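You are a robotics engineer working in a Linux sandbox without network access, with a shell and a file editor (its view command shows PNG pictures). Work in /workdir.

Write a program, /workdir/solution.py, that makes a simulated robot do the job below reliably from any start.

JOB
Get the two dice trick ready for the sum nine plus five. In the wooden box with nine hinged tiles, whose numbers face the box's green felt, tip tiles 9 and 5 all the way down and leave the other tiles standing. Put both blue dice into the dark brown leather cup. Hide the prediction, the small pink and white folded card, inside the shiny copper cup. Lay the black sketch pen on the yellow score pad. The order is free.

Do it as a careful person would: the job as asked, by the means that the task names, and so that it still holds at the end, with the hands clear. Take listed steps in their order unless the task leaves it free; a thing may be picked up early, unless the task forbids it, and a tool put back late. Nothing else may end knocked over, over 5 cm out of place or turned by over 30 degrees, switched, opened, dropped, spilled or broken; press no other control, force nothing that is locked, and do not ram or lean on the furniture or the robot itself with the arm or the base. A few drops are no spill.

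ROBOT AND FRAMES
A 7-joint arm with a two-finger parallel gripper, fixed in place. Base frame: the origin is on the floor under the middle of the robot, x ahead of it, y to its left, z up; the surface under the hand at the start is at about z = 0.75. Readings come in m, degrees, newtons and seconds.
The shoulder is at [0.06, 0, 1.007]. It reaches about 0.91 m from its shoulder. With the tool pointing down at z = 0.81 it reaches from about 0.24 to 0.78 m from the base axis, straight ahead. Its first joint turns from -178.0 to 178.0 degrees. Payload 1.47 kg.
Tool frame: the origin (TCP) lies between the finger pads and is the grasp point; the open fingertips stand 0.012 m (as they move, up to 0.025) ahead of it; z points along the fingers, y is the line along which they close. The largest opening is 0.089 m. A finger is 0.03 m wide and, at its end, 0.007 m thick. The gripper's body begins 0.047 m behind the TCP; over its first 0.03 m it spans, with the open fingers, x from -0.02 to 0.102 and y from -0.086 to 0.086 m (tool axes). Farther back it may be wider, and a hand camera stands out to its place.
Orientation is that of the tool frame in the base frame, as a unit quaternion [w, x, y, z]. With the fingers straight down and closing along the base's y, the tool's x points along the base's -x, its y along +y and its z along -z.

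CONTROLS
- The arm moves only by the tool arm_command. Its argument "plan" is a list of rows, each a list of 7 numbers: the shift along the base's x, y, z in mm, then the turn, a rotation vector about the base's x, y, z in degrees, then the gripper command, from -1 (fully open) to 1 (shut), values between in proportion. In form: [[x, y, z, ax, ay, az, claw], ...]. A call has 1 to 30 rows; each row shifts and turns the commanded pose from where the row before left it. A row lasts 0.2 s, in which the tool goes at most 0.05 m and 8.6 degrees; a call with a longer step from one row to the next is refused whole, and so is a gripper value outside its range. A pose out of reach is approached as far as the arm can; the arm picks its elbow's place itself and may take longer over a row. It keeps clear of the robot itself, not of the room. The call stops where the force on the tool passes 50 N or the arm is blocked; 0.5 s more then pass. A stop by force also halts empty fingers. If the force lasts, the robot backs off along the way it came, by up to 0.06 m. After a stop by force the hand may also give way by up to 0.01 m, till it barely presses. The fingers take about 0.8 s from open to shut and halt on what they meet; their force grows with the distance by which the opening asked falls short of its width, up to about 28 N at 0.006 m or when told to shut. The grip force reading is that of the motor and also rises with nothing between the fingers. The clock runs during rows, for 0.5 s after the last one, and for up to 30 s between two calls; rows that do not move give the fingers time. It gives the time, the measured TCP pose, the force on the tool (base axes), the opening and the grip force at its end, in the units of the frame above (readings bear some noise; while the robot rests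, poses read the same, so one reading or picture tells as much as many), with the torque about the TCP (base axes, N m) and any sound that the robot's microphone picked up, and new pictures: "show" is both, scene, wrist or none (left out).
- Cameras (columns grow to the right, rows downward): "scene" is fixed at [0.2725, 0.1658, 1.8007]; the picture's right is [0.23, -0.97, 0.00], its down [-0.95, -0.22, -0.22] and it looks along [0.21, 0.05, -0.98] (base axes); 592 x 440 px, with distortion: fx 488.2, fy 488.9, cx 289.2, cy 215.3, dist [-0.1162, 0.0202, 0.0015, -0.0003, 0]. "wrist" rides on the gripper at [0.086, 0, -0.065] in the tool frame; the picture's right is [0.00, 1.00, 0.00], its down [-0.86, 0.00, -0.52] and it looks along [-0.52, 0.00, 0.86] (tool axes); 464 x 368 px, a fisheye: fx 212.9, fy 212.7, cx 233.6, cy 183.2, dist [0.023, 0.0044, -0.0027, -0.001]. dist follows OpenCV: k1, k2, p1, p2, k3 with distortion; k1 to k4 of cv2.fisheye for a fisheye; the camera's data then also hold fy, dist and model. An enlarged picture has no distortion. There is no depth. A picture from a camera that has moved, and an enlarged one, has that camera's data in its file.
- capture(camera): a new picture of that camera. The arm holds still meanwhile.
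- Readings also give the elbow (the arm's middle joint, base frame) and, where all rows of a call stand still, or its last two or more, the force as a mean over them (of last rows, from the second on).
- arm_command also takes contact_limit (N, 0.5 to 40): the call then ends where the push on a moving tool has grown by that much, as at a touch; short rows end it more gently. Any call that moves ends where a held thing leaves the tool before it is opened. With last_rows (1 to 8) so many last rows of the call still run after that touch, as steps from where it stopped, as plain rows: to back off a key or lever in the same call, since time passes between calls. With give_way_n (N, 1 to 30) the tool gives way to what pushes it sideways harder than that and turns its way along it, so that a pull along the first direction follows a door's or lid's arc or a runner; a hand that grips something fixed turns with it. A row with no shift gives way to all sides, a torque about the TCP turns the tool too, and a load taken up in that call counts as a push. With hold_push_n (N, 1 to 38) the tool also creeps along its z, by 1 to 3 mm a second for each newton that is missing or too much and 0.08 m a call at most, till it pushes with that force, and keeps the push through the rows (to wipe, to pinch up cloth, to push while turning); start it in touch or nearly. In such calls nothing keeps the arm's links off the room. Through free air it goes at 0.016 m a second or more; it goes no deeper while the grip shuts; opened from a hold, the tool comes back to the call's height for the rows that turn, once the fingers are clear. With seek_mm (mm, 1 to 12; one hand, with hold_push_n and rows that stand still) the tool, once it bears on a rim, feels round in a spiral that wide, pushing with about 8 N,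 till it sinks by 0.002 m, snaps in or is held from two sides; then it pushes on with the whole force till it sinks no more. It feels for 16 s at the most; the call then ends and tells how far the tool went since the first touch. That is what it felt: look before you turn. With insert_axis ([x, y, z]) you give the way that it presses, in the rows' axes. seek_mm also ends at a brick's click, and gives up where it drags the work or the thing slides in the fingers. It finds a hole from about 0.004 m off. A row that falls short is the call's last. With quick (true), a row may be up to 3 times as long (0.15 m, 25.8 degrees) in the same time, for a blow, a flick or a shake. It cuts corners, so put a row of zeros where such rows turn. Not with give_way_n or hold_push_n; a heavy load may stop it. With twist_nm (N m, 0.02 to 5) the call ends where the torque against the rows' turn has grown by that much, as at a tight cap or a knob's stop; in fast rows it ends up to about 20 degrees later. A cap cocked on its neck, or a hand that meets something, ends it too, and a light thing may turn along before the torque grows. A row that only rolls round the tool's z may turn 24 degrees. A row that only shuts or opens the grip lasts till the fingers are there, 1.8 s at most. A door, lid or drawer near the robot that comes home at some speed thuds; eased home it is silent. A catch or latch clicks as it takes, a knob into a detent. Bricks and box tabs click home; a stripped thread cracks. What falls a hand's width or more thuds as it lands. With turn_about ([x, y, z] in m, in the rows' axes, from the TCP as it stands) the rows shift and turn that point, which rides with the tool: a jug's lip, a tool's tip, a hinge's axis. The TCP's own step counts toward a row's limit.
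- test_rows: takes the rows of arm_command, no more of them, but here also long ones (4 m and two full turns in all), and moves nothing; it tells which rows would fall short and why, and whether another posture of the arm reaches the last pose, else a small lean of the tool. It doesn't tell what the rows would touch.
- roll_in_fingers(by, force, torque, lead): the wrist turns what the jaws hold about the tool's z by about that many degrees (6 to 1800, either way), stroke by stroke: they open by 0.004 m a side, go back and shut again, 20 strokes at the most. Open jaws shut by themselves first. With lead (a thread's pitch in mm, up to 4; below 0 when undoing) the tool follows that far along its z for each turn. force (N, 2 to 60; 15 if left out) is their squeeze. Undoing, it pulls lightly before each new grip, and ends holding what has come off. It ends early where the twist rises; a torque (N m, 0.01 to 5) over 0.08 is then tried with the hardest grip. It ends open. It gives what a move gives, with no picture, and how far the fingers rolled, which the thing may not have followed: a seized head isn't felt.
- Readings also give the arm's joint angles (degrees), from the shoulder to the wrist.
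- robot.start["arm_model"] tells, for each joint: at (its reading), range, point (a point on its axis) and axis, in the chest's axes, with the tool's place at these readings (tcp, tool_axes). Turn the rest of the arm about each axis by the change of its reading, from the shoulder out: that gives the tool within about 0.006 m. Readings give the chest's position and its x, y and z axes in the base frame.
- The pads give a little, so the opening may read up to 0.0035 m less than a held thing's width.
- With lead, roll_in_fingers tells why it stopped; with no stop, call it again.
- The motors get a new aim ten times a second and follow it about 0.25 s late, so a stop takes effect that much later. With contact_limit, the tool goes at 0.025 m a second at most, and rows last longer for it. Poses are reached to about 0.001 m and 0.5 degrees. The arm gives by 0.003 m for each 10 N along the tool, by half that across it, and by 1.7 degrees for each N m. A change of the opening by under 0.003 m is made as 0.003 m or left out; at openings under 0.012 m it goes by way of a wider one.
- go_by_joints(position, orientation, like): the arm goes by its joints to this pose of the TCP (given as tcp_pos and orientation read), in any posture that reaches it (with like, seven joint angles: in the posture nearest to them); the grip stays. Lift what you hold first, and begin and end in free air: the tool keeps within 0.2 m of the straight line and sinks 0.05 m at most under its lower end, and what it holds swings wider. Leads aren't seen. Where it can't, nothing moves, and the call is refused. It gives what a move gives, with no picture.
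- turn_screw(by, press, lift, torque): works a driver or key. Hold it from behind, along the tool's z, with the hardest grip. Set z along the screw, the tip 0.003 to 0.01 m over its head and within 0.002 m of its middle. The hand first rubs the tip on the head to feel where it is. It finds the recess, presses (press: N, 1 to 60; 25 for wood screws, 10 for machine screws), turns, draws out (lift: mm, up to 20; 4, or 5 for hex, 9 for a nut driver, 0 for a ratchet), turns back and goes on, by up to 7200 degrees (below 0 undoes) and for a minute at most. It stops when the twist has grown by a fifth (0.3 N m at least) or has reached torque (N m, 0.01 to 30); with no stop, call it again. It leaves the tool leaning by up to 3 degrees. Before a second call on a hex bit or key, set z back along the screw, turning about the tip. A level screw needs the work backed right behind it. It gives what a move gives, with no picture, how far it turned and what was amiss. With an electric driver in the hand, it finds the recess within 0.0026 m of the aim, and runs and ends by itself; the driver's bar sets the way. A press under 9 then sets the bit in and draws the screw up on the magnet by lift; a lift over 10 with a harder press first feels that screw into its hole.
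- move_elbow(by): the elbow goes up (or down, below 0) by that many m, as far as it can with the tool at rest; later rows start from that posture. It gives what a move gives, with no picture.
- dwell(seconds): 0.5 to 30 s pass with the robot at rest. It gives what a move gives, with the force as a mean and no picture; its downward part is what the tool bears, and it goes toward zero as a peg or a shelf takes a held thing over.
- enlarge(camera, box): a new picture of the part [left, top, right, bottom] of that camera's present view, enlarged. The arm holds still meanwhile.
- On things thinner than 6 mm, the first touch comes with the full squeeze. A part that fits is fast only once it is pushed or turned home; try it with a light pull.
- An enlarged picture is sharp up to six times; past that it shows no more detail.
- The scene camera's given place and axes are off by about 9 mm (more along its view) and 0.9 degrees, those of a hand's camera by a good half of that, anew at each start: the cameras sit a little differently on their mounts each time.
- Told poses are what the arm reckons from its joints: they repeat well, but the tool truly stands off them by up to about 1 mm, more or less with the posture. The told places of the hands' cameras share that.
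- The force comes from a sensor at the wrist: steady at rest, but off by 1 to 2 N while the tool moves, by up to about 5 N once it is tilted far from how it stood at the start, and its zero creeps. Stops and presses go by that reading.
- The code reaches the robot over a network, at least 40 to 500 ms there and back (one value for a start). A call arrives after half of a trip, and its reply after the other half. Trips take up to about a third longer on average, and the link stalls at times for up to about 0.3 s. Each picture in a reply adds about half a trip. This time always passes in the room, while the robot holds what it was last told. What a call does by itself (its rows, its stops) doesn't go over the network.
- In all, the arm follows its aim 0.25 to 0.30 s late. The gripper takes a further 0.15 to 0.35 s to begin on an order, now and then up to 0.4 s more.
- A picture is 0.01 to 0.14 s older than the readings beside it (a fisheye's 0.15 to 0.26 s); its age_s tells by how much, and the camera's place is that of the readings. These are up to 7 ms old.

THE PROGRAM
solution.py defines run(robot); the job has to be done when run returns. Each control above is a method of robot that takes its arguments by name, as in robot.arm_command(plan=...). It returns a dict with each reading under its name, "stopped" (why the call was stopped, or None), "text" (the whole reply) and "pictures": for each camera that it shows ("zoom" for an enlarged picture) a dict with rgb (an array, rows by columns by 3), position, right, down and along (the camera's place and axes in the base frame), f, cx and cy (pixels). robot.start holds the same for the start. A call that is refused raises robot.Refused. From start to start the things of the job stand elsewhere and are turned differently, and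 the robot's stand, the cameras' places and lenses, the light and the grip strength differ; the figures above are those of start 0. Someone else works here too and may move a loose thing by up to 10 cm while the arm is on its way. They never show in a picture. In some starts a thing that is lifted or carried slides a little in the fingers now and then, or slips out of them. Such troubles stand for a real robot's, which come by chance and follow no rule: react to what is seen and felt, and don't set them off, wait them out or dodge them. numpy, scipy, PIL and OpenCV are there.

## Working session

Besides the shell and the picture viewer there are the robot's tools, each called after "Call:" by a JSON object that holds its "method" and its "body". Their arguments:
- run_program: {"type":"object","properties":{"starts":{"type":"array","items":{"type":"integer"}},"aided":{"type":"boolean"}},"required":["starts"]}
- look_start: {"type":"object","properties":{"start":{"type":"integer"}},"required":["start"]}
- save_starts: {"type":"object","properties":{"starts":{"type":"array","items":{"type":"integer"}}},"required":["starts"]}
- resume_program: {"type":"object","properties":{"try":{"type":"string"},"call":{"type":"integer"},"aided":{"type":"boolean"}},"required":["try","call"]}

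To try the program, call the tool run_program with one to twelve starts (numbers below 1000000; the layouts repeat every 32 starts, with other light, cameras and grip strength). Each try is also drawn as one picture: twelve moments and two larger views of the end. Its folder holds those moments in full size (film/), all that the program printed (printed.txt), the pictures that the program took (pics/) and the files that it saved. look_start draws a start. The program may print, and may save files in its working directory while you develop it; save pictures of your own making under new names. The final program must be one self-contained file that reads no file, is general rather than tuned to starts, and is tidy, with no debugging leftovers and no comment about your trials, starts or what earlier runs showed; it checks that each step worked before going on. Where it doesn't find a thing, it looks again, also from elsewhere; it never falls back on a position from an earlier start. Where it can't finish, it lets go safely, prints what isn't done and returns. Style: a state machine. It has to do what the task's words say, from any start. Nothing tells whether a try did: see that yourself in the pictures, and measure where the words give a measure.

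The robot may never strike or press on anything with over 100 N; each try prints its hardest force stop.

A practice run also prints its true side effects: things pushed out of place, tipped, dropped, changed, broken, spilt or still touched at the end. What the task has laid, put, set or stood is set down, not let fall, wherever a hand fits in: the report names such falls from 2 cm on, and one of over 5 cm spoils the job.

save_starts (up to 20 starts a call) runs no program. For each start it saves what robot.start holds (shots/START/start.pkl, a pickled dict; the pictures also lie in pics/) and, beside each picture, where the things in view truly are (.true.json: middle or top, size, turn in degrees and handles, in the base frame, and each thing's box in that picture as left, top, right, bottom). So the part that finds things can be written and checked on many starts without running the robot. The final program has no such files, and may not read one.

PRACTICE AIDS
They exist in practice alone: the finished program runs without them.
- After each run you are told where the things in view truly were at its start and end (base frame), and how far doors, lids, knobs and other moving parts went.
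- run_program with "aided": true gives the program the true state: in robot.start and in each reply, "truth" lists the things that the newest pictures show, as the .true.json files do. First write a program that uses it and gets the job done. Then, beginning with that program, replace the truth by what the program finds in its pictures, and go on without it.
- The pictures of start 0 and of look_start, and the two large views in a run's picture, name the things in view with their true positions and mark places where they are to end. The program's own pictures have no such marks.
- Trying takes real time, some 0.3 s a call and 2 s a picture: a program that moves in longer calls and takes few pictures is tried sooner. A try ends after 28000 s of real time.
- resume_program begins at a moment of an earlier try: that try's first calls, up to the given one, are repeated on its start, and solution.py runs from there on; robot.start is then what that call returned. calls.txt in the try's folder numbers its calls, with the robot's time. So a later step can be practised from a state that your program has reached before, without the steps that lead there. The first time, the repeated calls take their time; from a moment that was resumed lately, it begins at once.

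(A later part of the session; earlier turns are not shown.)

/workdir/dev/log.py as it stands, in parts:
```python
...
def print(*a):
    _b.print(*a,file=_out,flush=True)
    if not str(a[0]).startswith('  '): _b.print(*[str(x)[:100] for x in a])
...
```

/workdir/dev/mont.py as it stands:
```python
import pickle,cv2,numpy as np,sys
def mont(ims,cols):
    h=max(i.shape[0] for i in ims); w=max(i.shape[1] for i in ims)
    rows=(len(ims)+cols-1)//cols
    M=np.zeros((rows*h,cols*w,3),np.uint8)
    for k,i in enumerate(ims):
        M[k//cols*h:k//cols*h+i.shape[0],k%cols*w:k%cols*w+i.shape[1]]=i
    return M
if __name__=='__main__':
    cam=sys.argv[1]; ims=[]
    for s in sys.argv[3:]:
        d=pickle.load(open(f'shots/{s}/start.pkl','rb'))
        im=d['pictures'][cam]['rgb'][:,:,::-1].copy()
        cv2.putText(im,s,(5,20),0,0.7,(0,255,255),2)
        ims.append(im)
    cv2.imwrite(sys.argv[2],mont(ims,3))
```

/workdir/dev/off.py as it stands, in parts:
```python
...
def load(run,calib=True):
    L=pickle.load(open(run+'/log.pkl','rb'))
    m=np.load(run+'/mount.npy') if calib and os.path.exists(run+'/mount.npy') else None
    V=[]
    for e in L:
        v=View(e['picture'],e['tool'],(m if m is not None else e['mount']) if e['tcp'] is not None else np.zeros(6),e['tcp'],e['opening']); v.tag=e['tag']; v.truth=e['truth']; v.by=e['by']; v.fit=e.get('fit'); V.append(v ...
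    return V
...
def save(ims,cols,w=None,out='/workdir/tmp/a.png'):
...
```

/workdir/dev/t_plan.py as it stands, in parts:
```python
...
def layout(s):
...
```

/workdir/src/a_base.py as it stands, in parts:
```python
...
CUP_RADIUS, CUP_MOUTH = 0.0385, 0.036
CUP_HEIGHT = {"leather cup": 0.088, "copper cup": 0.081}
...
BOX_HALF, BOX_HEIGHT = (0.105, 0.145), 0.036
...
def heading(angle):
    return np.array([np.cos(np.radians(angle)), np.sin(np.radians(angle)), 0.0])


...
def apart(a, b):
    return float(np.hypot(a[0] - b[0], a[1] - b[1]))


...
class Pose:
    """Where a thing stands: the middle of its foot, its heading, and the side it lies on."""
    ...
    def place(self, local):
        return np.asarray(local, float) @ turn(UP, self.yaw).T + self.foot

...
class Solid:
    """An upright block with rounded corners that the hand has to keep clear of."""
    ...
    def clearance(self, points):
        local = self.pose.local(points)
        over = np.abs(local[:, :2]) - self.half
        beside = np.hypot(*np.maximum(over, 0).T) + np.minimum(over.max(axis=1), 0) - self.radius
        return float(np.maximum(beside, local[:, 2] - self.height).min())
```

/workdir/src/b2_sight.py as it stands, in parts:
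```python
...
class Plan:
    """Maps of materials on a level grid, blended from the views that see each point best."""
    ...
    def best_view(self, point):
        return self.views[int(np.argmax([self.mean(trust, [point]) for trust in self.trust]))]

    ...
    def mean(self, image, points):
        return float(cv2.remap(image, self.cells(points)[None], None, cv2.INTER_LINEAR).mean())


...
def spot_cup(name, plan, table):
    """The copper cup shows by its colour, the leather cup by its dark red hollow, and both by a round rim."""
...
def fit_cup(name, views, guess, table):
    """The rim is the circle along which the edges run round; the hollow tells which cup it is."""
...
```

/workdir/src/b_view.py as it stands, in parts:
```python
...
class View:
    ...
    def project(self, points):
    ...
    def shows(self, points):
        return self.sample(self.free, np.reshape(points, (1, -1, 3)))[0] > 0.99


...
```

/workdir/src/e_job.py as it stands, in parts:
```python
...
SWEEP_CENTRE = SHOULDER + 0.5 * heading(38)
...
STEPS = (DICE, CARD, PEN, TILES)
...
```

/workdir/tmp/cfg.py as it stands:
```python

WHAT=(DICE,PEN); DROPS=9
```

View /workdir/tmp/a.png

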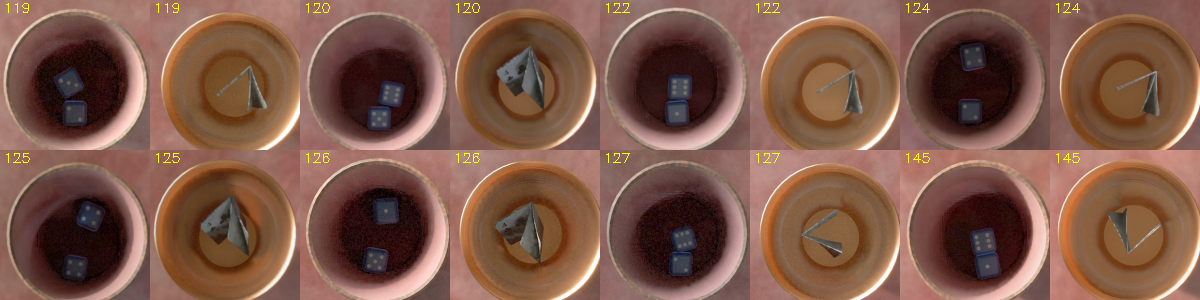

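```bash
cd /workdir/dev; cat > t_ph.py <<'EOF'
from off import *
ims=[]
for run,i,old,new in (('018_start117',55,(0.456,0.2974),(0.5538,0.2616)),('019_start125',17,(0.4237,0.422),(0.5309,0.3649)),('019_start126',39,(0.1621,0.5249),(0.2642,0.5076)),('019_start119',9,(0.2725,0.5878),(0.3142,0.4984))):
    V=load('/workdir/runs/'+run); tb=np.load('/workdir/runs/'+run+'/table.npy'); v=V[i]
    im=v.rgb.copy()
    for p,c in((old,(0,255,0)),(new,(0,255,255))):
        ring=np.array([[p[0],p[1],0.838]])+0.0385*np.array([heading(a) for a in range(0,360,15)])
        for q in v.project(ring): cv2.circle(im,tuple(int(x) for x in q),1,c,-1)
        print(run,p,round(fit_cup('leather cup',[v],Pose(np.array([*p,0.75])),tb)[0],2),v.shows(ring).mean().round(2),np.degrees(np.arccos((v.position[2]-0.838)/np.linalg.norm(v.position-[*p,0.838]))).round())
    ims.append(im)
save(ims,4,350)
for run in sorted(glob.glob('/workdir/runs/01[789]_start*')):
    V=load(run); tb=np.load(run+'/table.npy'); plan=Plan(V[:7],SWEEP_CENTRE,0.7,0.008); p7=Plan(V[:7],SWEEP_CENTRE,0.7,0.07)
    print(run[-3:],[[round(fit_cup(n,[p7.best_view(p.foot)],p,tb)[0],2) for p in spot_cup(n,plan,tb)] for n in CUP_HEIGHT],end=' | ')
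EOF
python3 t_ph.py
```

```text
018_start117 (0.456, 0.2974) 0.86 1.0 58.0
018_start117 (0.5538, 0.2616) 0.26 1.0 48.0
019_start125 (0.4237, 0.422) 0.31 0.42 62.0
019_start125 (0.5309, 0.3649) 0.3 0.67 49.0
019_start126 (0.1621, 0.5249) 0.18 0.21 58.0
019_start126 (0.2642, 0.5076) 0.17 0.46 47.0
019_start119 (0.2725, 0.5878) 0.17 0.71 41.0
019_start119 (0.3142, 0.4984) 0.66 0.83 42.0
100 [[np.float64(0.84)], [np.float64(0.71)]] | 103 [[np.float64(0.82)], [np.float64(0.7)]] | 105 [[np.float64(0.81)], [np.float64(0.79)]] | 107 [[np.float64(0.78), np.float64(0.28)], [np.float64(0.71)]] | 108 [[np.float64(0.55)], [np.float64(0.82)]] | t96 [[np.float64(0.8), np.float64(0.28)], [np.float64(0.85)]] | t97 [[np.float64(0.8), np.float64(0.24)], [np.float64(0.72)]] | t99 [[np.float64(0.74)], [np.float64(0.71)]] | 106 [[np.float64(0.63)], [np.float64(0.65)]] | 109 [[np.float64(0.8)], [np.float64(0.77)]] | 110 [[np.float64(0.74)], [np.float64(0.76)]] | 112 [[np.float64(0.76), np.float64(0.24)], [np.float64(0.82)]] | 113 [[np.float64(0.78)], [np.float64(0.67)]] | 114 [[np.float64(0.7), np.float64(0.31)], [np.float64(0.8)]] | 115 [[np.float64(0.85), np.float64(0.85), np.float64(0.28), np.float64(0.26)], [np.float64(0.84)]] | 116 [[np.float64(0.74), np.float64(0.31)], [np.float64(0.7)]] | 117 [[np.float64(0.81), np.float64(0.26)], [np.float64(0.8)]] | 118 [[np.float64(0.85), np.float64(0.27)], [np.float64(0.87)]] | 119 [[np.float64(0.81), np.float64(0.26)], [np.float64(0.68)]] | 120 [[np.float64(0.79), np.float64(0.28)], [np.float64(0.83)]] | 122 [[np.float64(0.78), np.float64(0.27)], [np.float64(0.87)]] | 124 [[np.float64(0.73)], [np.float64(0.79)]] | 125 [[np.float64(0.84), np.float64(0.25)], [np.float64(0.79)]] | 126 [[np.float64(0.84), np.float64(0.27)], [np.float64(0.79)]] | 127 [[np.float64(0.68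), np.float64(0.31), np.float64(0.28)], [np.float64(0.73)]] | 145 [[np.float64(0.66), np.float64(0.34)], [np.float64(0.82)]] | 
```

View /workdir/tmp/a.png

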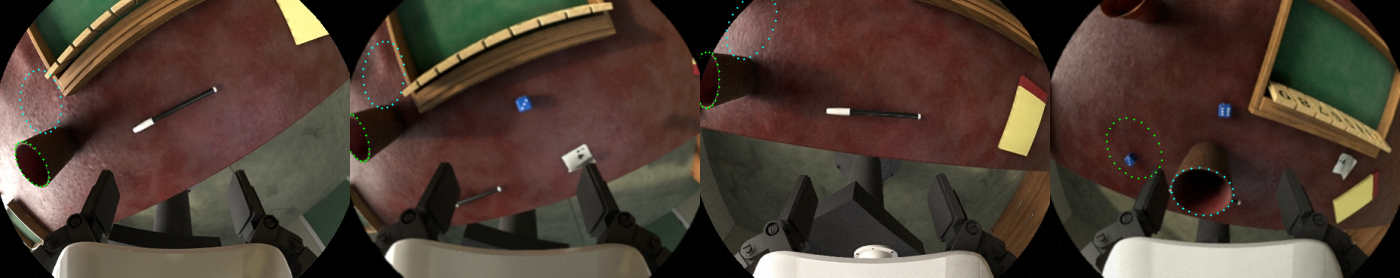

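```bash
cd /workdir/dev; cat t_plan.py; cat drop.py; cat ../tmp/cfg.py; python3 -m pyflakes --version; python3 -m pycodestyle --version
```

```text
import json,glob,time,sys
for f in ('a_base','b_view','b2_sight','c_arm','d_plan','e_job'): exec(compile(open(f'/workdir/src/{f}.py').read(),f,'exec'),globals())
def layout(s):
    T={}; dice=[]
    for f in glob.glob(f'/workdir/shots/{s}/**/*.true.json',recursive=True):
        t=json.load(open(f)); t=t if isinstance(t,list) else t.get('things',t)
        for x in t:
            if x['name']=='blue die':
                if all(apart(x['centre'],d['centre'])>.01 for d in dice): dice.append(x)
            else: T[x['name']]=x
    P=lambda x,dy=0:Pose(at_height(x['centre'],TABLE),x['yaw']+dy)
    c=P(T['folded card']); c=Pose(c.foot-turn(UP,c.yaw)@at_height(card_bodies()[0][0].mean(0),0),c.yaw)
    return {'die':[P(d) for d in dice],'card':[c],'pen':[Pose(at_height(T['black sketch pen']['centre'],TABLE)+0.0055*heading(140),140)],'pad':[P(T['score pad'],90)],
      'box':[Pose(at_height(T['number five tile']['pivot'],TABLE)+0.06*heading(45),45)],'leather cup':[P(T['dice cup'])],'copper cup':[P(T['conjuring cup'])]}
lean=lambda a:np.degrees(np.arccos(min(1,-a.axes[2,2])))
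if __name__=='__main__':
  print([reachable(a.position,a.axes) for a in (camera_aim(*p) for p in WIDE_SWEEP+CLOSE_SWEEP)])
  for s in range(32):
    sc=Scene(None); sc.leads=layout(s); o=[]; t0=time.process_time()
    for st in STEPS[:3]:
        for pose in list(sc.leads[st.thing]):
            place=sc.leads[st.place][0]; sol=[x for x in sc.solids(pose) if x.clearance([pose.foot])<0.15]
            c,a=cheapest(st.grips(pose,place),partial(crowding,sol))
            if a is None: o.append(st.thing+' NONE'); continue
            cl=min([x.clearance(a.hand()) for x in sol]+[.099]); sc.leads[st.thing].remove(pose)
            c2,b=cheapest(st.drops(replace(a,opening={'die':.018,'card':.012,'pen':.008}[st.thing]),place))
            o.append(f"{st.thing} c{c:.0f} l{lean(a):.0f} cl{1000*cl:.0f} > "+(f"c{c2:.0f} l{lean(b):.0f} z{b.position[2]:.3f} |" if b else 'NONE'))
    o.append('tiles '+str([cheapest(tile_strokes(sc.leads['box'][0],n))[0] for n in (9,5)]))
    print(s,*o,'%.1fs'%(time.process_time()-t0))

# ---- drop experiment
import random as _r
_r.seed(1)
STEPS=WHAT
_sv2=Scene.survey
def _survey2(self):
    keep=[]; sw=self.sweep
    def sweep(p): v=sw(p); keep.extend(v); return v
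    self.sweep=sweep; _sv2(self); del self.sweep
    plan=Plan(keep,SWEEP_CENTRE,0.7,0.0,0.004)
    m=shrink(grow(plan.map('table')>0.5,2),2)&plan.inside(self.table)
    d=cv2.distanceTransform(m.astype(np.uint8),cv2.DIST_L2,5)*0.004
    
    for c in CUP_HEIGHT: d=np.minimum(d,np.linalg.norm(plan.grid[...,:2]-self.known(c)[0].foot[:2],axis=2)-0.04)
    r=np.linalg.norm(plan.grid[...,:2]-SHOULDER[:2],axis=2); d[(r<0.35)|(r>0.62)]=0
    self.free=plan.grid[np.unravel_index(d.argmax(),d.shape)]; print('spot',self.free,d.max())
Scene.survey=_survey2
_deliver=Job.deliver
def deliver(self):
    if self.released[self.step.thing]<DROPS:
        self.released[self.step.thing]+=1
        p=self.scene.free; self.arm.travel(at_height(p,TABLE+_r.uniform(0.15,0.2)),tool_axes(bearing(p)+_r.uniform(-60,60),_r.uniform(0,30)))
        name='held'; self.arm.look(); print('  held',self.arm.opening)
        self.arm.set_opening(0.05); self.grip=None; self.tries.clear(); self.arm.set_opening(FULL_OPENING)
        self.scene.leads[self.step.thing].insert(0,Pose(at_height(self.arm.position,TABLE)))
        return State.PICK
    return _deliver(self)
Job.deliver=deliver
WHAT=(DICE,PEN); DROPS=9
python3.13: No module named pyflakes
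python3.13: No module named pycodestyle
```

```bash
cd /workdir/dev; cat > t_route.py <<'EOF'
from t_plan import *
import matplotlib; 
EOF
cat > t_route.py <<'EOF'
from t_plan import *
from mont import mont
ims=[]; F={'die':[], 'card':[], 'pen':[]}
for s in range(32):
    L=layout(s); box=L['box'][0]
    im=np.full((200,200,3),255,np.uint8)
    px=lambda p:(int((0.9-p[1])*180),int((1.0-p[0])*180))
    cv2.polylines(im,[np.array([px(q) for q in box.place([[-.105,-.145,0],[-.105,.145,0],[.105,.145,0],[.105,-.145,0]])])],True,(0,120,0))
    cv2.circle(im,px(L['leather cup'][0].foot),7,(0,0,0)); cv2.circle(im,px(L['copper cup'][0].foot),7,(0,120,255))
    for st,col in zip(STEPS[:3],((255,0,0),(255,0,255),(0,0,0))):
        goal=L[st.place][0]
        sol=[Solid(box,BOX_HALF,1)]+[Solid(L[c][0],(0,0),1,CUP_RADIUS) for c in CUP_HEIGHT if c!=st.place]
        for p in L[st.thing]:
            path=np.linspace(p.foot,goal.foot,40)
            over=np.mean([min(x.clearance([q]) for x in sol)<0.01 for q in path])
            F[st.thing].append((over,over*apart(p.foot,goal.foot),apart(p.foot,goal.foot)))
            cv2.line(im,px(p.foot),px(goal.foot),col)
    cv2.putText(im,str(s),(3,12),0,0.45,(0,0,255)); ims.append(im)
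for k,v in F.items(): print(k,np.mean(v,axis=0).round(3),np.max(v,axis=0).round(2))
cv2.imwrite('/workdir/tmp/a.png',mont(ims,8))
EOF
python3 t_route.py; cd ..; grep -h -B3 "held thing left" runs/01[3-9]*/dev.txt | grep -E "shut|stop\]|aim deliver" | cut -c1-40,110-170
```

```text
die [0.002 0.001 0.353] [0.1  0.06 0.6 ]
card [0.166 0.094 0.554] [0.68 0.31 0.88]
pen [0.    0.    0.523] [0.   0.   0.67]
  shut 0.008 [-0.1, -0.6, -0.7]
  [stop] 389.6 stopped in row 11: the he.1385, 0.5512, 0.9101] [0.1, -0.3, -0.1] 0.0
  shut 0.0081 [0.0, -0.3, 0.1]
  [stop] 176.3 stopped in row 6: the hel2337, 0.3278, 0.9002] [0.1, -0.2, -0.1] 0.0
  shut 0.0116 [-0.1, -0.1, 1.8]
  [stop] 126.0 stopped in row 6: the hel5435, 0.2001, 0.8978] [-0.5, 0.5, -0.2] 0.0
  shut 0.0133 [-0.7, -0.9, 3.7]
  aim deliver cost 14 (extra 0) [0.2164 
  [stop] 194.9 stopped in row 8: the hel3486, 0.4002, 0.914] [-0.2, -0.2, 0.0] 0.0
  shut 0.0118 [0.1, 0.0, 1.3]
  aim deliver cost 10 (extra 0) [0.2306 
  [stop] 164.4 stopped in row 8: the hel4339, 0.3667, 0.9135] [0.4, -0.1, 0.1] 0.0
  shut 0.0081 [0.2, 0.1, -0.1]
  aim deliver cost 21 (extra 0) [ 0.7964
  [stop] 178.7 stopped in row 3: the hel497, 0.0884, 0.8991] [-0.2, 0.3, -0.5] 0.0
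  shut 0.0081 [0.3, 0.4, 0.1]
  aim deliver cost 21 (extra 0) [ 0.7966
  [stop] 208.1 stopped in row 4: the hel5567, 0.0338, 0.8998] [0.3, -0.1, 0.6] 0.0
  shut 0.008 [0.2, 0.0, 0.4]
  [stop] 199.4 stopped in row 4: the hel291, 0.4148, 0.8738] [0.0, 0.0, 0.1] 0.0
  shut 0.008 [0.0, 0.9, 0.0]
  aim deliver cost 0 (extra 0) [0.5477 0
  [stop] 198.5 stopped in row 13: the he.4815, 0.1975, 0.8992] [-0.3, 0.6, 0.0] 0.0
```

View /workdir/tmp/a.png

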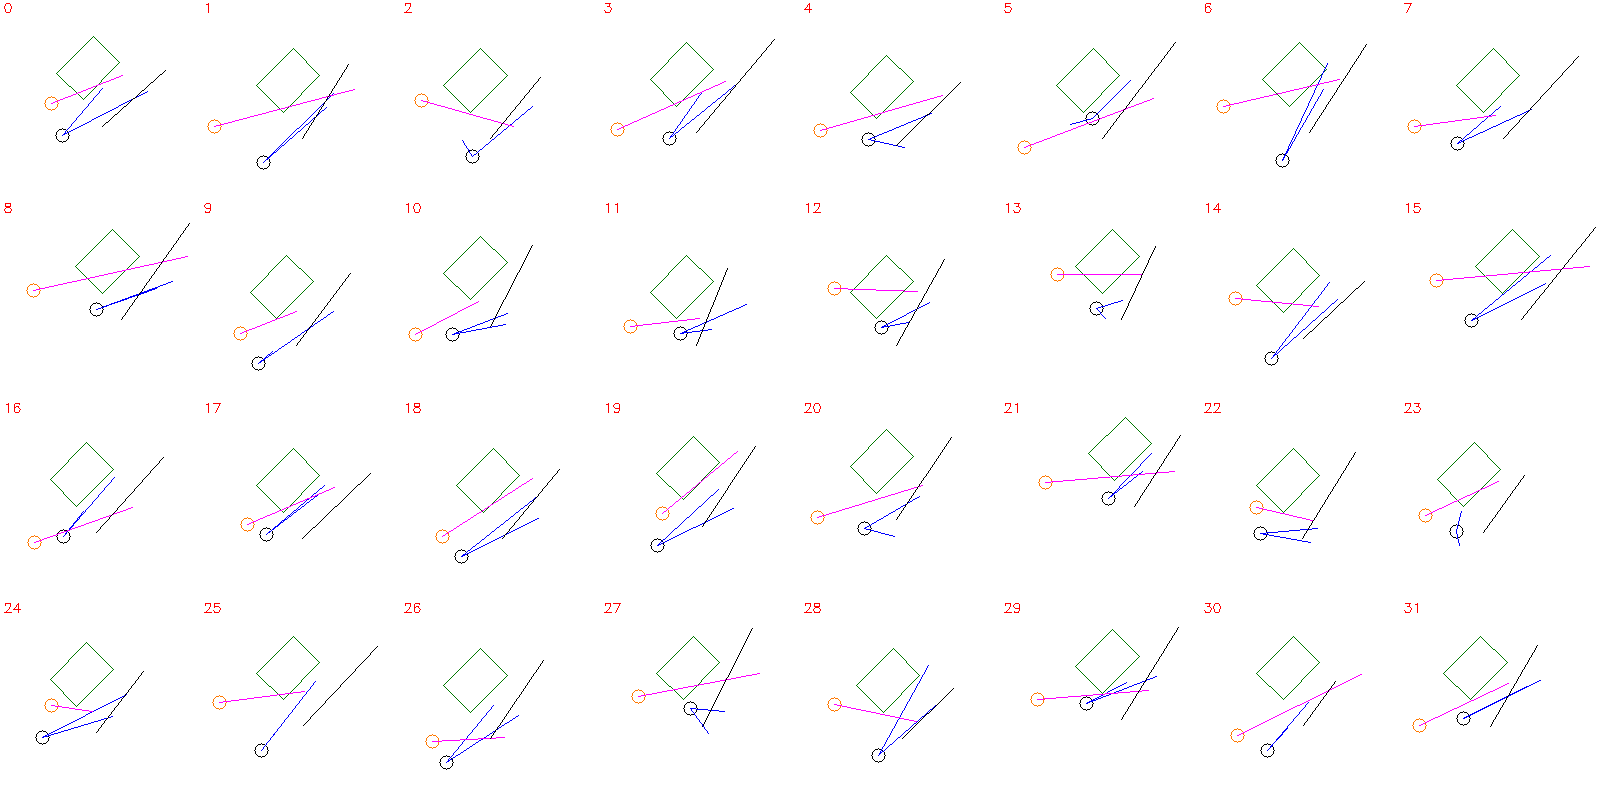

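```bash
cd /workdir; grep -n -i "card\|shut\|aim\|stop" runs/018_start112/dev.txt | sed -n 7,45p | cut -c1-150; for r in runs/01[3-9]*; do grep -H "not where\|missed" $r/dev.txt; done; awk '/ examine /{split($NF,a,"d"); if (a[2]>25) print FILENAME,$0}' runs/01[3-9]*/dev.txt
```

```text
14:  aim deliver cost -13 (extra 0) [0.2392 0.5455 0.8303] roll 0 lean 5 open 0.027 cpu 0.2
19:  #30 t105 examine card 0.92 (0.3997,0.1640,0.750,2d) d3.0
20:  aim pick cost 1 (extra 0) [0.3976 0.1608 0.7866] roll 24 lean 0 open 0.042 cpu 0.0
21:  #32 t117 confirm card 0.97 (0.3992,0.1635,0.750,2d) d0.7
22:  shut 0.0 [-0.1, -0.1, 0.0]
23:  aim deliver cost 10 (extra 0) [0.2155 0.7018 0.8534] roll -1 lean 10 open 0.009 cpu 0.2
27:  #49 t171 examine card 0.87 (0.4656,0.1510,0.750,150d,lie1) d6.5
28:  aim pick cost 2 (extra 0) [0.4648 0.1452 0.7866] roll 50 lean 0 open 0.042 cpu 0.0
29:  #51 t184 confirm card 0.88 (0.4651,0.1501,0.750,152d,lie1) d1.0
30:  shut 0.0133 [-0.7, -0.9, 3.7]
31:  aim deliver cost 14 (extra 0) [0.2164 0.7037 0.8637] roll -1 lean 5 open 0.022 cpu 0.2
32:  [stop] 194.9 stopped in row 8: the held thing left the tool; the commanded pose is now the measured one [0.3486, 0.4002, 0.914] [-0.2, -0.2, 0.0]
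34:deliver: stopped in row 8: the held thing left the tool; the commanded pose is now the measured one
37:  #58 t210 examine card -7.50 (0.2586,0.4002,0.750,-180d,lie2) d90.0
38:  #69 t248 examine card 0.92 (0.4650,0.3242,0.750,-21d,lie1) d3.2
39:  aim pick cost 3 (extra 0) [0.4649 0.33   0.7866] roll 60 lean 0 open 0.042 cpu 0.0
40:  #71 t261 confirm card 0.94 (0.4647,0.3232,0.750,-22d,lie1) d1.0
41:  shut 0.0008 [0.2, 0.5, 2.4]
42:  aim deliver cost 10 (extra 0) [0.1944 0.7062 0.8534] roll 1 lean 10 open 0.01 cpu 0.2
48:  aim pick cost 7 (extra 0) [0.2647 0.3634 0.776 ] roll -80 lean 0 open 0.026 cpu 0.2
50:  shut 0.0082 [0.0, -0.4, 0.3]
51:  aim deliver cost 3 (extra 0) [ 0.677  -0.0088  0.784 ] roll -63 lean 0 open 0.018 cpu 0.0
53:  [stop] 325.4 stopped in row 8: the force on the tool changed by as much as was asked; the commanded pose now lies on the ro [0.6772, -0.0086, 0.7
57:  aim tip cost 1 (extra 0) [0.4605 0.4213 0.828 ] roll 1 lean 16 open 0.089 cpu 0.0
62:  aim tip cost 1 (extra 0) [0.5434 0.3381 0.828 ] roll -10 lean 16 open 0.089 cpu 0.0
runs/013_start72/dev.txt:pick: the fingers missed the card
runs/013_start74/dev.txt:deliver: the copper cup is not where it was
runs/013_start74/dev.txt:deliver: the copper cup is not where it was
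runs/013_start74/dev.txt:deliver: the copper cup is not where it was
runs/013_start74/dev.txt:deliver: the copper cup is not where it was
runs/013_start74/dev.txt:deliver: the copper cup is not where it was
runs/013_start74/dev.txt:deliver: the copper cup is not where it was
runs/013_start74/dev.txt:deliver: the copper cup is not where it was
runs/013_start74/dev.txt:deliver: the copper cup is not where it was
runs/013_start74/dev.txt:deliver: the copper cup is not where it was
runs/013_start74/dev.txt:deliver: the copper cup is not where it was
runs/013_start74/dev.txt:deliver: the copper cup is not where it was
runs/013_start74/dev.txt:deliver: the copper cup is not where it was
runs/013_start89/dev.txt:deliver: the copper cup is not where it was
runs/019_start119/dev.txt:deliver: the leather cup is not where it was
runs/013_start69/dev.txt   #43 t164 examine card -43.72 (-0.0796,0.6613,0.750,-98d,lie5) d69.0
runs/013_start69/dev.txt   #51 t202 examine card 0.00 (0.2078,0.2301,0.750,45d,lie2) d27.8
runs/013_start69/dev.txt   #67 t254 examine card 0.00 (0.1561,0.2669,0.750,45d) d48.0
runs/013_start69/dev.txt   #80 t299 examine card 0.00 (0.2074,0.2292,0.750,45d,lie2) d28.3
runs/013_start69/dev.txt   #84 t319 examine card -42.49 (0.3184,0.1445,0.750,40d,lie3) d85.5
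runs/013_start69/dev.txt   #100 t371 examine card 0.00 (0.1531,0.2659,0.750,45d) d48.0
runs/013_start69/dev.txt   #104 t392 examine card 0.61 (0.9377,0.3732,0.750,-75d,lie4) d29.0
runs/013_start69/dev.txt   #114 t430 examine card 0.60 (0.9378,0.3734,0.750,-75d,lie4) d29.0
runs/013_start72/dev.txt   #38 t180 examine card -10.71 (0.6594,-0.1765,0.750,-128d) d42.0
runs/013_start79/dev.txt   #71 t297 examine card 0.00 (0.4224,0.5765,0.750,22d,lie5) d79.0
runs/013_start79/dev.txt   #75 t318 examine card -0.93 (0.0662,0.6851,0.750,111d,lie5) d33.3
runs/013_start79/dev.txt   #108 t435 examine card 0.00 (0.3128,0.6321,0.750,-78d,lie2) d80.5
runs/013_start79/dev.txt   #112 t456 examine card -1.05 (0.0666,0.6850,0.750,114d,lie5) d29.3
runs/013_start79/dev.txt   #132 t580 examine leather cup 0.13 (0.3586,0.4691,0.750,0d) d59.6
runs/013_start89/dev.txt   #26 t94 examine copper cup 0.38 (0.3977,0.7352,0.750,0d) d67.1
runs/013_start89/dev.txt   #36 t129 examine copper cup 0.54 (0.3837,0.7022,0.750,0d) d35.8
runs/013_start89/dev.txt   #51 t169 examine card 0.00 (0.3391,0.1543,0.750,45d,lie4) d70.0
runs/013_start89/dev.txt   #67 t217 examine card 0.00 (0.3742,0.1142,0.750,45d) d48.0
runs/013_start89/dev.txt   #80 t259 examine card 0.00 (0.3382,0.1533,0.750,45d,lie3) d72.0
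runs/013_start89/dev.txt   #84 t278 examine card 0.00 (0.3144,0.1754,0.750,45d) d44.0
runs/013_start89/dev.txt   #100 t326 examine card 0.00 (0.3729,0.1149,0.750,45d) d48.0
runs/014_start89/dev.txt   #19 t74 examine card 0.94 (0.2540,0.5803,0.750,105d,lie1) d35.2
runs/014_start89/dev.txt   #26 t113 examine card 0.86 (0.2264,0.5550,0.750,70d) d40.9
runs/014_start89/dev.txt   #40 t187 examine card 0.94 (0.2545,0.5758,0.750,-42d) d38.5
runs/014_start89/dev.txt   #61 t290 examine card 0.76 (0.2092,0.5620,0.750,-164d,lie4) d36.6
runs/014_start89/dev.txt   #75 t370 examine card 0.01 (0.2590,0.6237,0.750,-106d,lie2) d47.3
runs/014_start89/dev.txt   #86 t425 examine card 0.94 (0.2521,0.5736,0.750,94d,lie1) d37.5
runs/014_start89/dev.txt   #93 t463 examine card 0.92 (0.2173,0.5563,0.750,-118d,lie1) d40.0
runs/014_start89/dev.txt   #116 t546 examine card 0.00 (0.3421,0.1625,0.750,135d) d60.0
runs/014_start89/dev.txt   #120 t564 examine card 0.00 (0.3144,0.1778,0.750,45d) d44.0
runs/014_start89/dev.txt   #140 t626 examine card 0.00 (0.2882,0.2047,0.750,-114d,lie5) d62.0
runs/014_start89/dev.txt   #144 t647 examine card 0.00 (0.3708,0.1169,0.750,45d) d48.0
runs/014_start89/dev.txt   #177 t748 examine card 0.00 (0.3711,0.1169,0.750,45d) d48.0
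runs/015_start74/dev.txt   #19 t74 examine card 0.91 (0.5417,0.2720,0.750,68d,lie1) d28.6
runs/015_start74/dev.txt   #79 t338 examine card 0.91 (0.4924,0.2506,0.750,106d) d34.3
runs/015_start74/dev.txt   #90 t391 examine card 0.84 (0.5602,0.2825,0.750,-147d,lie1) d47.6
runs/015_start74/dev.txt   #101 t444 examine card -0.15 (0.5054,0.3258,0.750,-160d,lie5) d79.6
runs/015_start74/dev.txt   #112 t500 examine card -0.14 (0.5634,0.2741,0.750,-146d,lie2) d45.1
runs/015_start74/dev.txt   #123 t553 examine card 0.20 (0.5455,0.2916,0.750,30d,lie5) d48.2
runs/015_start74/dev.txt   #134 t606 examine card -0.16 (0.5395,0.3146,0.750,4d,lie5) d68.4
runs/015_start74/dev.txt   #145 t661 examine card 0.21 (0.4967,0.2981,0.750,147d,lie2) d58.0
runs/016_start69/dev.txt   #15 t57 examine die -1414.00 (0.1384,0.5070,0.750,0d) d45.0
runs/016_start69/dev.txt   #22 t84 examine die -1586.00 (0.1388,0.5066,0.750,0d) d45.0
runs/016_start69/dev.txt   #29 t112 examine die -4015.00 (0.1247,0.5139,0.750,-22d) d41.0
runs/016_start69/dev.txt   #36 t144 examine die -1392.00 (0.1374,0.5069,0.750,0d) d45.0
runs/016_start69/dev.txt   #43 t174 examine die -1826.00 (0.1397,0.5069,0.750,0d) d45.0
runs/016_start69/dev.txt   #50 t202 examine die -1427.00 (0.1380,0.5059,0.750,0d) d45.0
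runs/016_start69/dev.txt   #62 t258 examine die -4099.00 (0.1249,0.5134,0.750,-22d) d41.0
runs/016_start69/dev.txt   #69 t285 examine die -3264.00 (0.1341,0.5107,0.750,-8d) d41.8
runs/017_start99/dev.txt   #39 t144 examine card 0.95 (0.5703,0.2211,0.750,28d) d33.8
runs/018_start112/dev.txt   #58 t210 examine card -7.50 (0.2586,0.4002,0.750,-180d,lie2) d90.0
runs/018_start117/dev.txt   #70 t291 examine leather cup 0.25 (0.6058,0.2616,0.750,0d) d52.0
runs/019_start119/dev.txt   #16 t63 examine leather cup 0.12 (0.3060,0.5143,0.750,0d) d80.8
```

```bash
cd /workdir; awk '$0 ~ /^(6[0-9]|7[0-9]|8[0-2])[^0-9]/' runs/018_start112/calls.txt | cut -c1-140; head -3 runs/018_start112/calls.txt | cut -c1-140; cp solution.py tmp/sol_dev.py; cat > solution.py <<'EOF'
import cv2
def run(robot):
    r=robot.capture(camera="wrist")
    cv2.imwrite('/workdir/tmp/w.png' if False else 'w.png',r['pictures']['wrist']['rgb'][:,:,::-1])
    print(r['t'],r['tcp_pos'],r['opening'],[(t['name'],t['centre'],t.get('yaw')) for t in r['truth'] if 'card' in t['name']])
EOF
```

```text
60 88.5 s arm_command
61 89.9 s arm_command
62 91.4 s arm_command
63 91.5 s capture
64 91.8 s enlarge
65 92.7 s arm_command
66 94.6 s arm_command
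67 94.7 s capture
68 94.9 s enlarge
69 99.5 s arm_command
70 99.6 s capture
71 99.7 s enlarge
72 104.6 s arm_command
73 104.8 s capture
74 104.9 s enlarge
75 113.2 s arm_command
76 114.8 s arm_command
77 117.3 s arm_command
78 117.4 s capture
79 117.6 s enlarge
80 121.2 s arm_command
81 122.7 s arm_command
82 124.7 s arm_command
1 3.4 s go_by_joints
2 4.5 s arm_command
3 4.6 s capture
```

Call:
{"method": "resume_program", "body": {"try": "018_start112", "call": 81, "aided": true}}

```text
start 112: the program crashed; ended at 123 s after 1 calls; force stops 0; side effects: none; picture: runs/020_start112/film.png
truly, at the start (base frame, m): number nine tile middle [0.456, 0.482, 0.789], turned to -0.0 degrees (shut 0.0, open 118.0); number five tile middle [0.539, 0.398, 0.789], turned to -0.0 degrees (shut 0.0, open 118.0); blue die middle [0.381, 0.434, 0.759], turned 136.0 degrees; dice cup middle [0.24, 0.547, 0.794], turned 121.0 degrees; blue die middle [0.572, 0.263, 0.759], turned 2.0 degrees; folded card middle [0.399, 0.168, 0.75], turned 2.0 degrees; conjuring cup middle [0.208, 0.71, 0.79], turned 16.0 degrees; black sketch pen middle [0.269, 0.36, 0.755], turned -40.0 degrees; score pad middle [0.679, -0.008, 0.754], turned 172.0 degrees; number seven tile middle [0.497, 0.44, 0.789], turned to -0.0 degrees (shut 0.0, open 118.0); number eight tile middle [0.477, 0.461, 0.789], turned to -0.0 degrees (shut 0.0, open 118.0); number six tile middle [0.518, 0.419, 0.789], turned to -0.0 degrees (shut 0.0, open 118.0); number four tile middle [0.56, 0.377, 0.789], turned to -0.0 degrees (shut 0.0, open 118.0); number three tile middle [0.581, 0.356, 0.789], turned to -0.0 degrees (shut 0.0, open 118.0); folded card leaf middle [0.399, 0.161, 0.764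], turned to 0.3 degrees (shut -50.0, open 120.0); number two tile middle [0.602, 0.336, 0.789], turned to -0.0 degrees (shut 0.0, open 118.0)
truly, at the end (base frame, m): number nine tile middle [0.456, 0.482, 0.789], turned to -0.0 degrees (shut 0.0, open 118.0); number five tile middle [0.539, 0.398, 0.789], turned to -0.0 degrees (shut 0.0, open 118.0); dice cup middle [0.24, 0.547, 0.794], turned 121.0 degrees; blue die middle [0.219, 0.547, 0.764], turned 103.0 degrees; folded card middle [0.47, 0.154, 0.75], turned -28.0 degrees; conjuring cup middle [0.208, 0.71, 0.79], turned 16.0 degrees; black sketch pen middle [0.269, 0.36, 0.755], turned -40.0 degrees; score pad middle [0.679, -0.008, 0.754], turned 172.0 degrees; folded card leaf middle [0.467, 0.148, 0.764], turned to -0.8 degrees (shut -50.0, open 120.0); number three tile middle [0.581, 0.356, 0.789], turned to -0.0 degrees (shut 0.0, open 118.0); number two tile middle [0.602, 0.336, 0.789], turned to -0.0 degrees (shut 0.0, open 118.0); number four tile middle [0.56, 0.377, 0.789], turned to -0.0 degrees (shut 0.0, open 118.0); number one tile middle [0.623, 0.315, 0.789], turned to -0.0 degrees (shut 0.0, open 118.0); number six tile middle [0.518, 0.419, 0.789], turned to -0.0 degrees (shut 0.0, open 118.0); pen cap middle [0.225, 0.397, 0.755], turned -40.0 degrees; number seven tile middle [0.497, 0.44, 0.789], turned to -0.0 degrees (shut 0.0, open 118.0)
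truly, parts that move: number nine tile turns from 0 (shut) to 118 (open) degrees: -0 at the start, -0 to -0 on the way, -0 at the end; number five tile turns from 0 (shut) to 118 (open) degrees: -0 at the start, -0 to -0 on the way, -0 at the end; number seven tile turns from 0 (shut) to 118 (open) degrees: -0 at the start, -0 to -0 on the way, -0 at the end; number eight tile turns from 0 (shut) to 118 (open) degrees: -0 at the start, -0 to -0 on the way, -0 at the end; number six tile turns from 0 (shut) to 118 (open) degrees: -0 at the start, -0 to -0 on the way, -0 at the end; number four tile turns from 0 (shut) to 118 (open) degrees: -0 at the start, -0 to -0 on the way, -0 at the end; number three tile turns from 0 (shut) to 118 (open) degrees: -0 at the start, -0 to -0 on the way, -0 at the end; folded card leaf turns from -50 (shut) to 120 (open) degrees: 0.3 at the start, -0.8 to 0.3 on the way, -0.8 at the end
Traceback (most recent call last):
  File "solution.py", line 5, in run
    print(r['t'],r['tcp_pos'],r['opening'],[(t['name'],t['centre'],t.get('yaw')) for t in r['truth'] if 'card' in t['name']])
          ~^^^^^
KeyError: 't'
```

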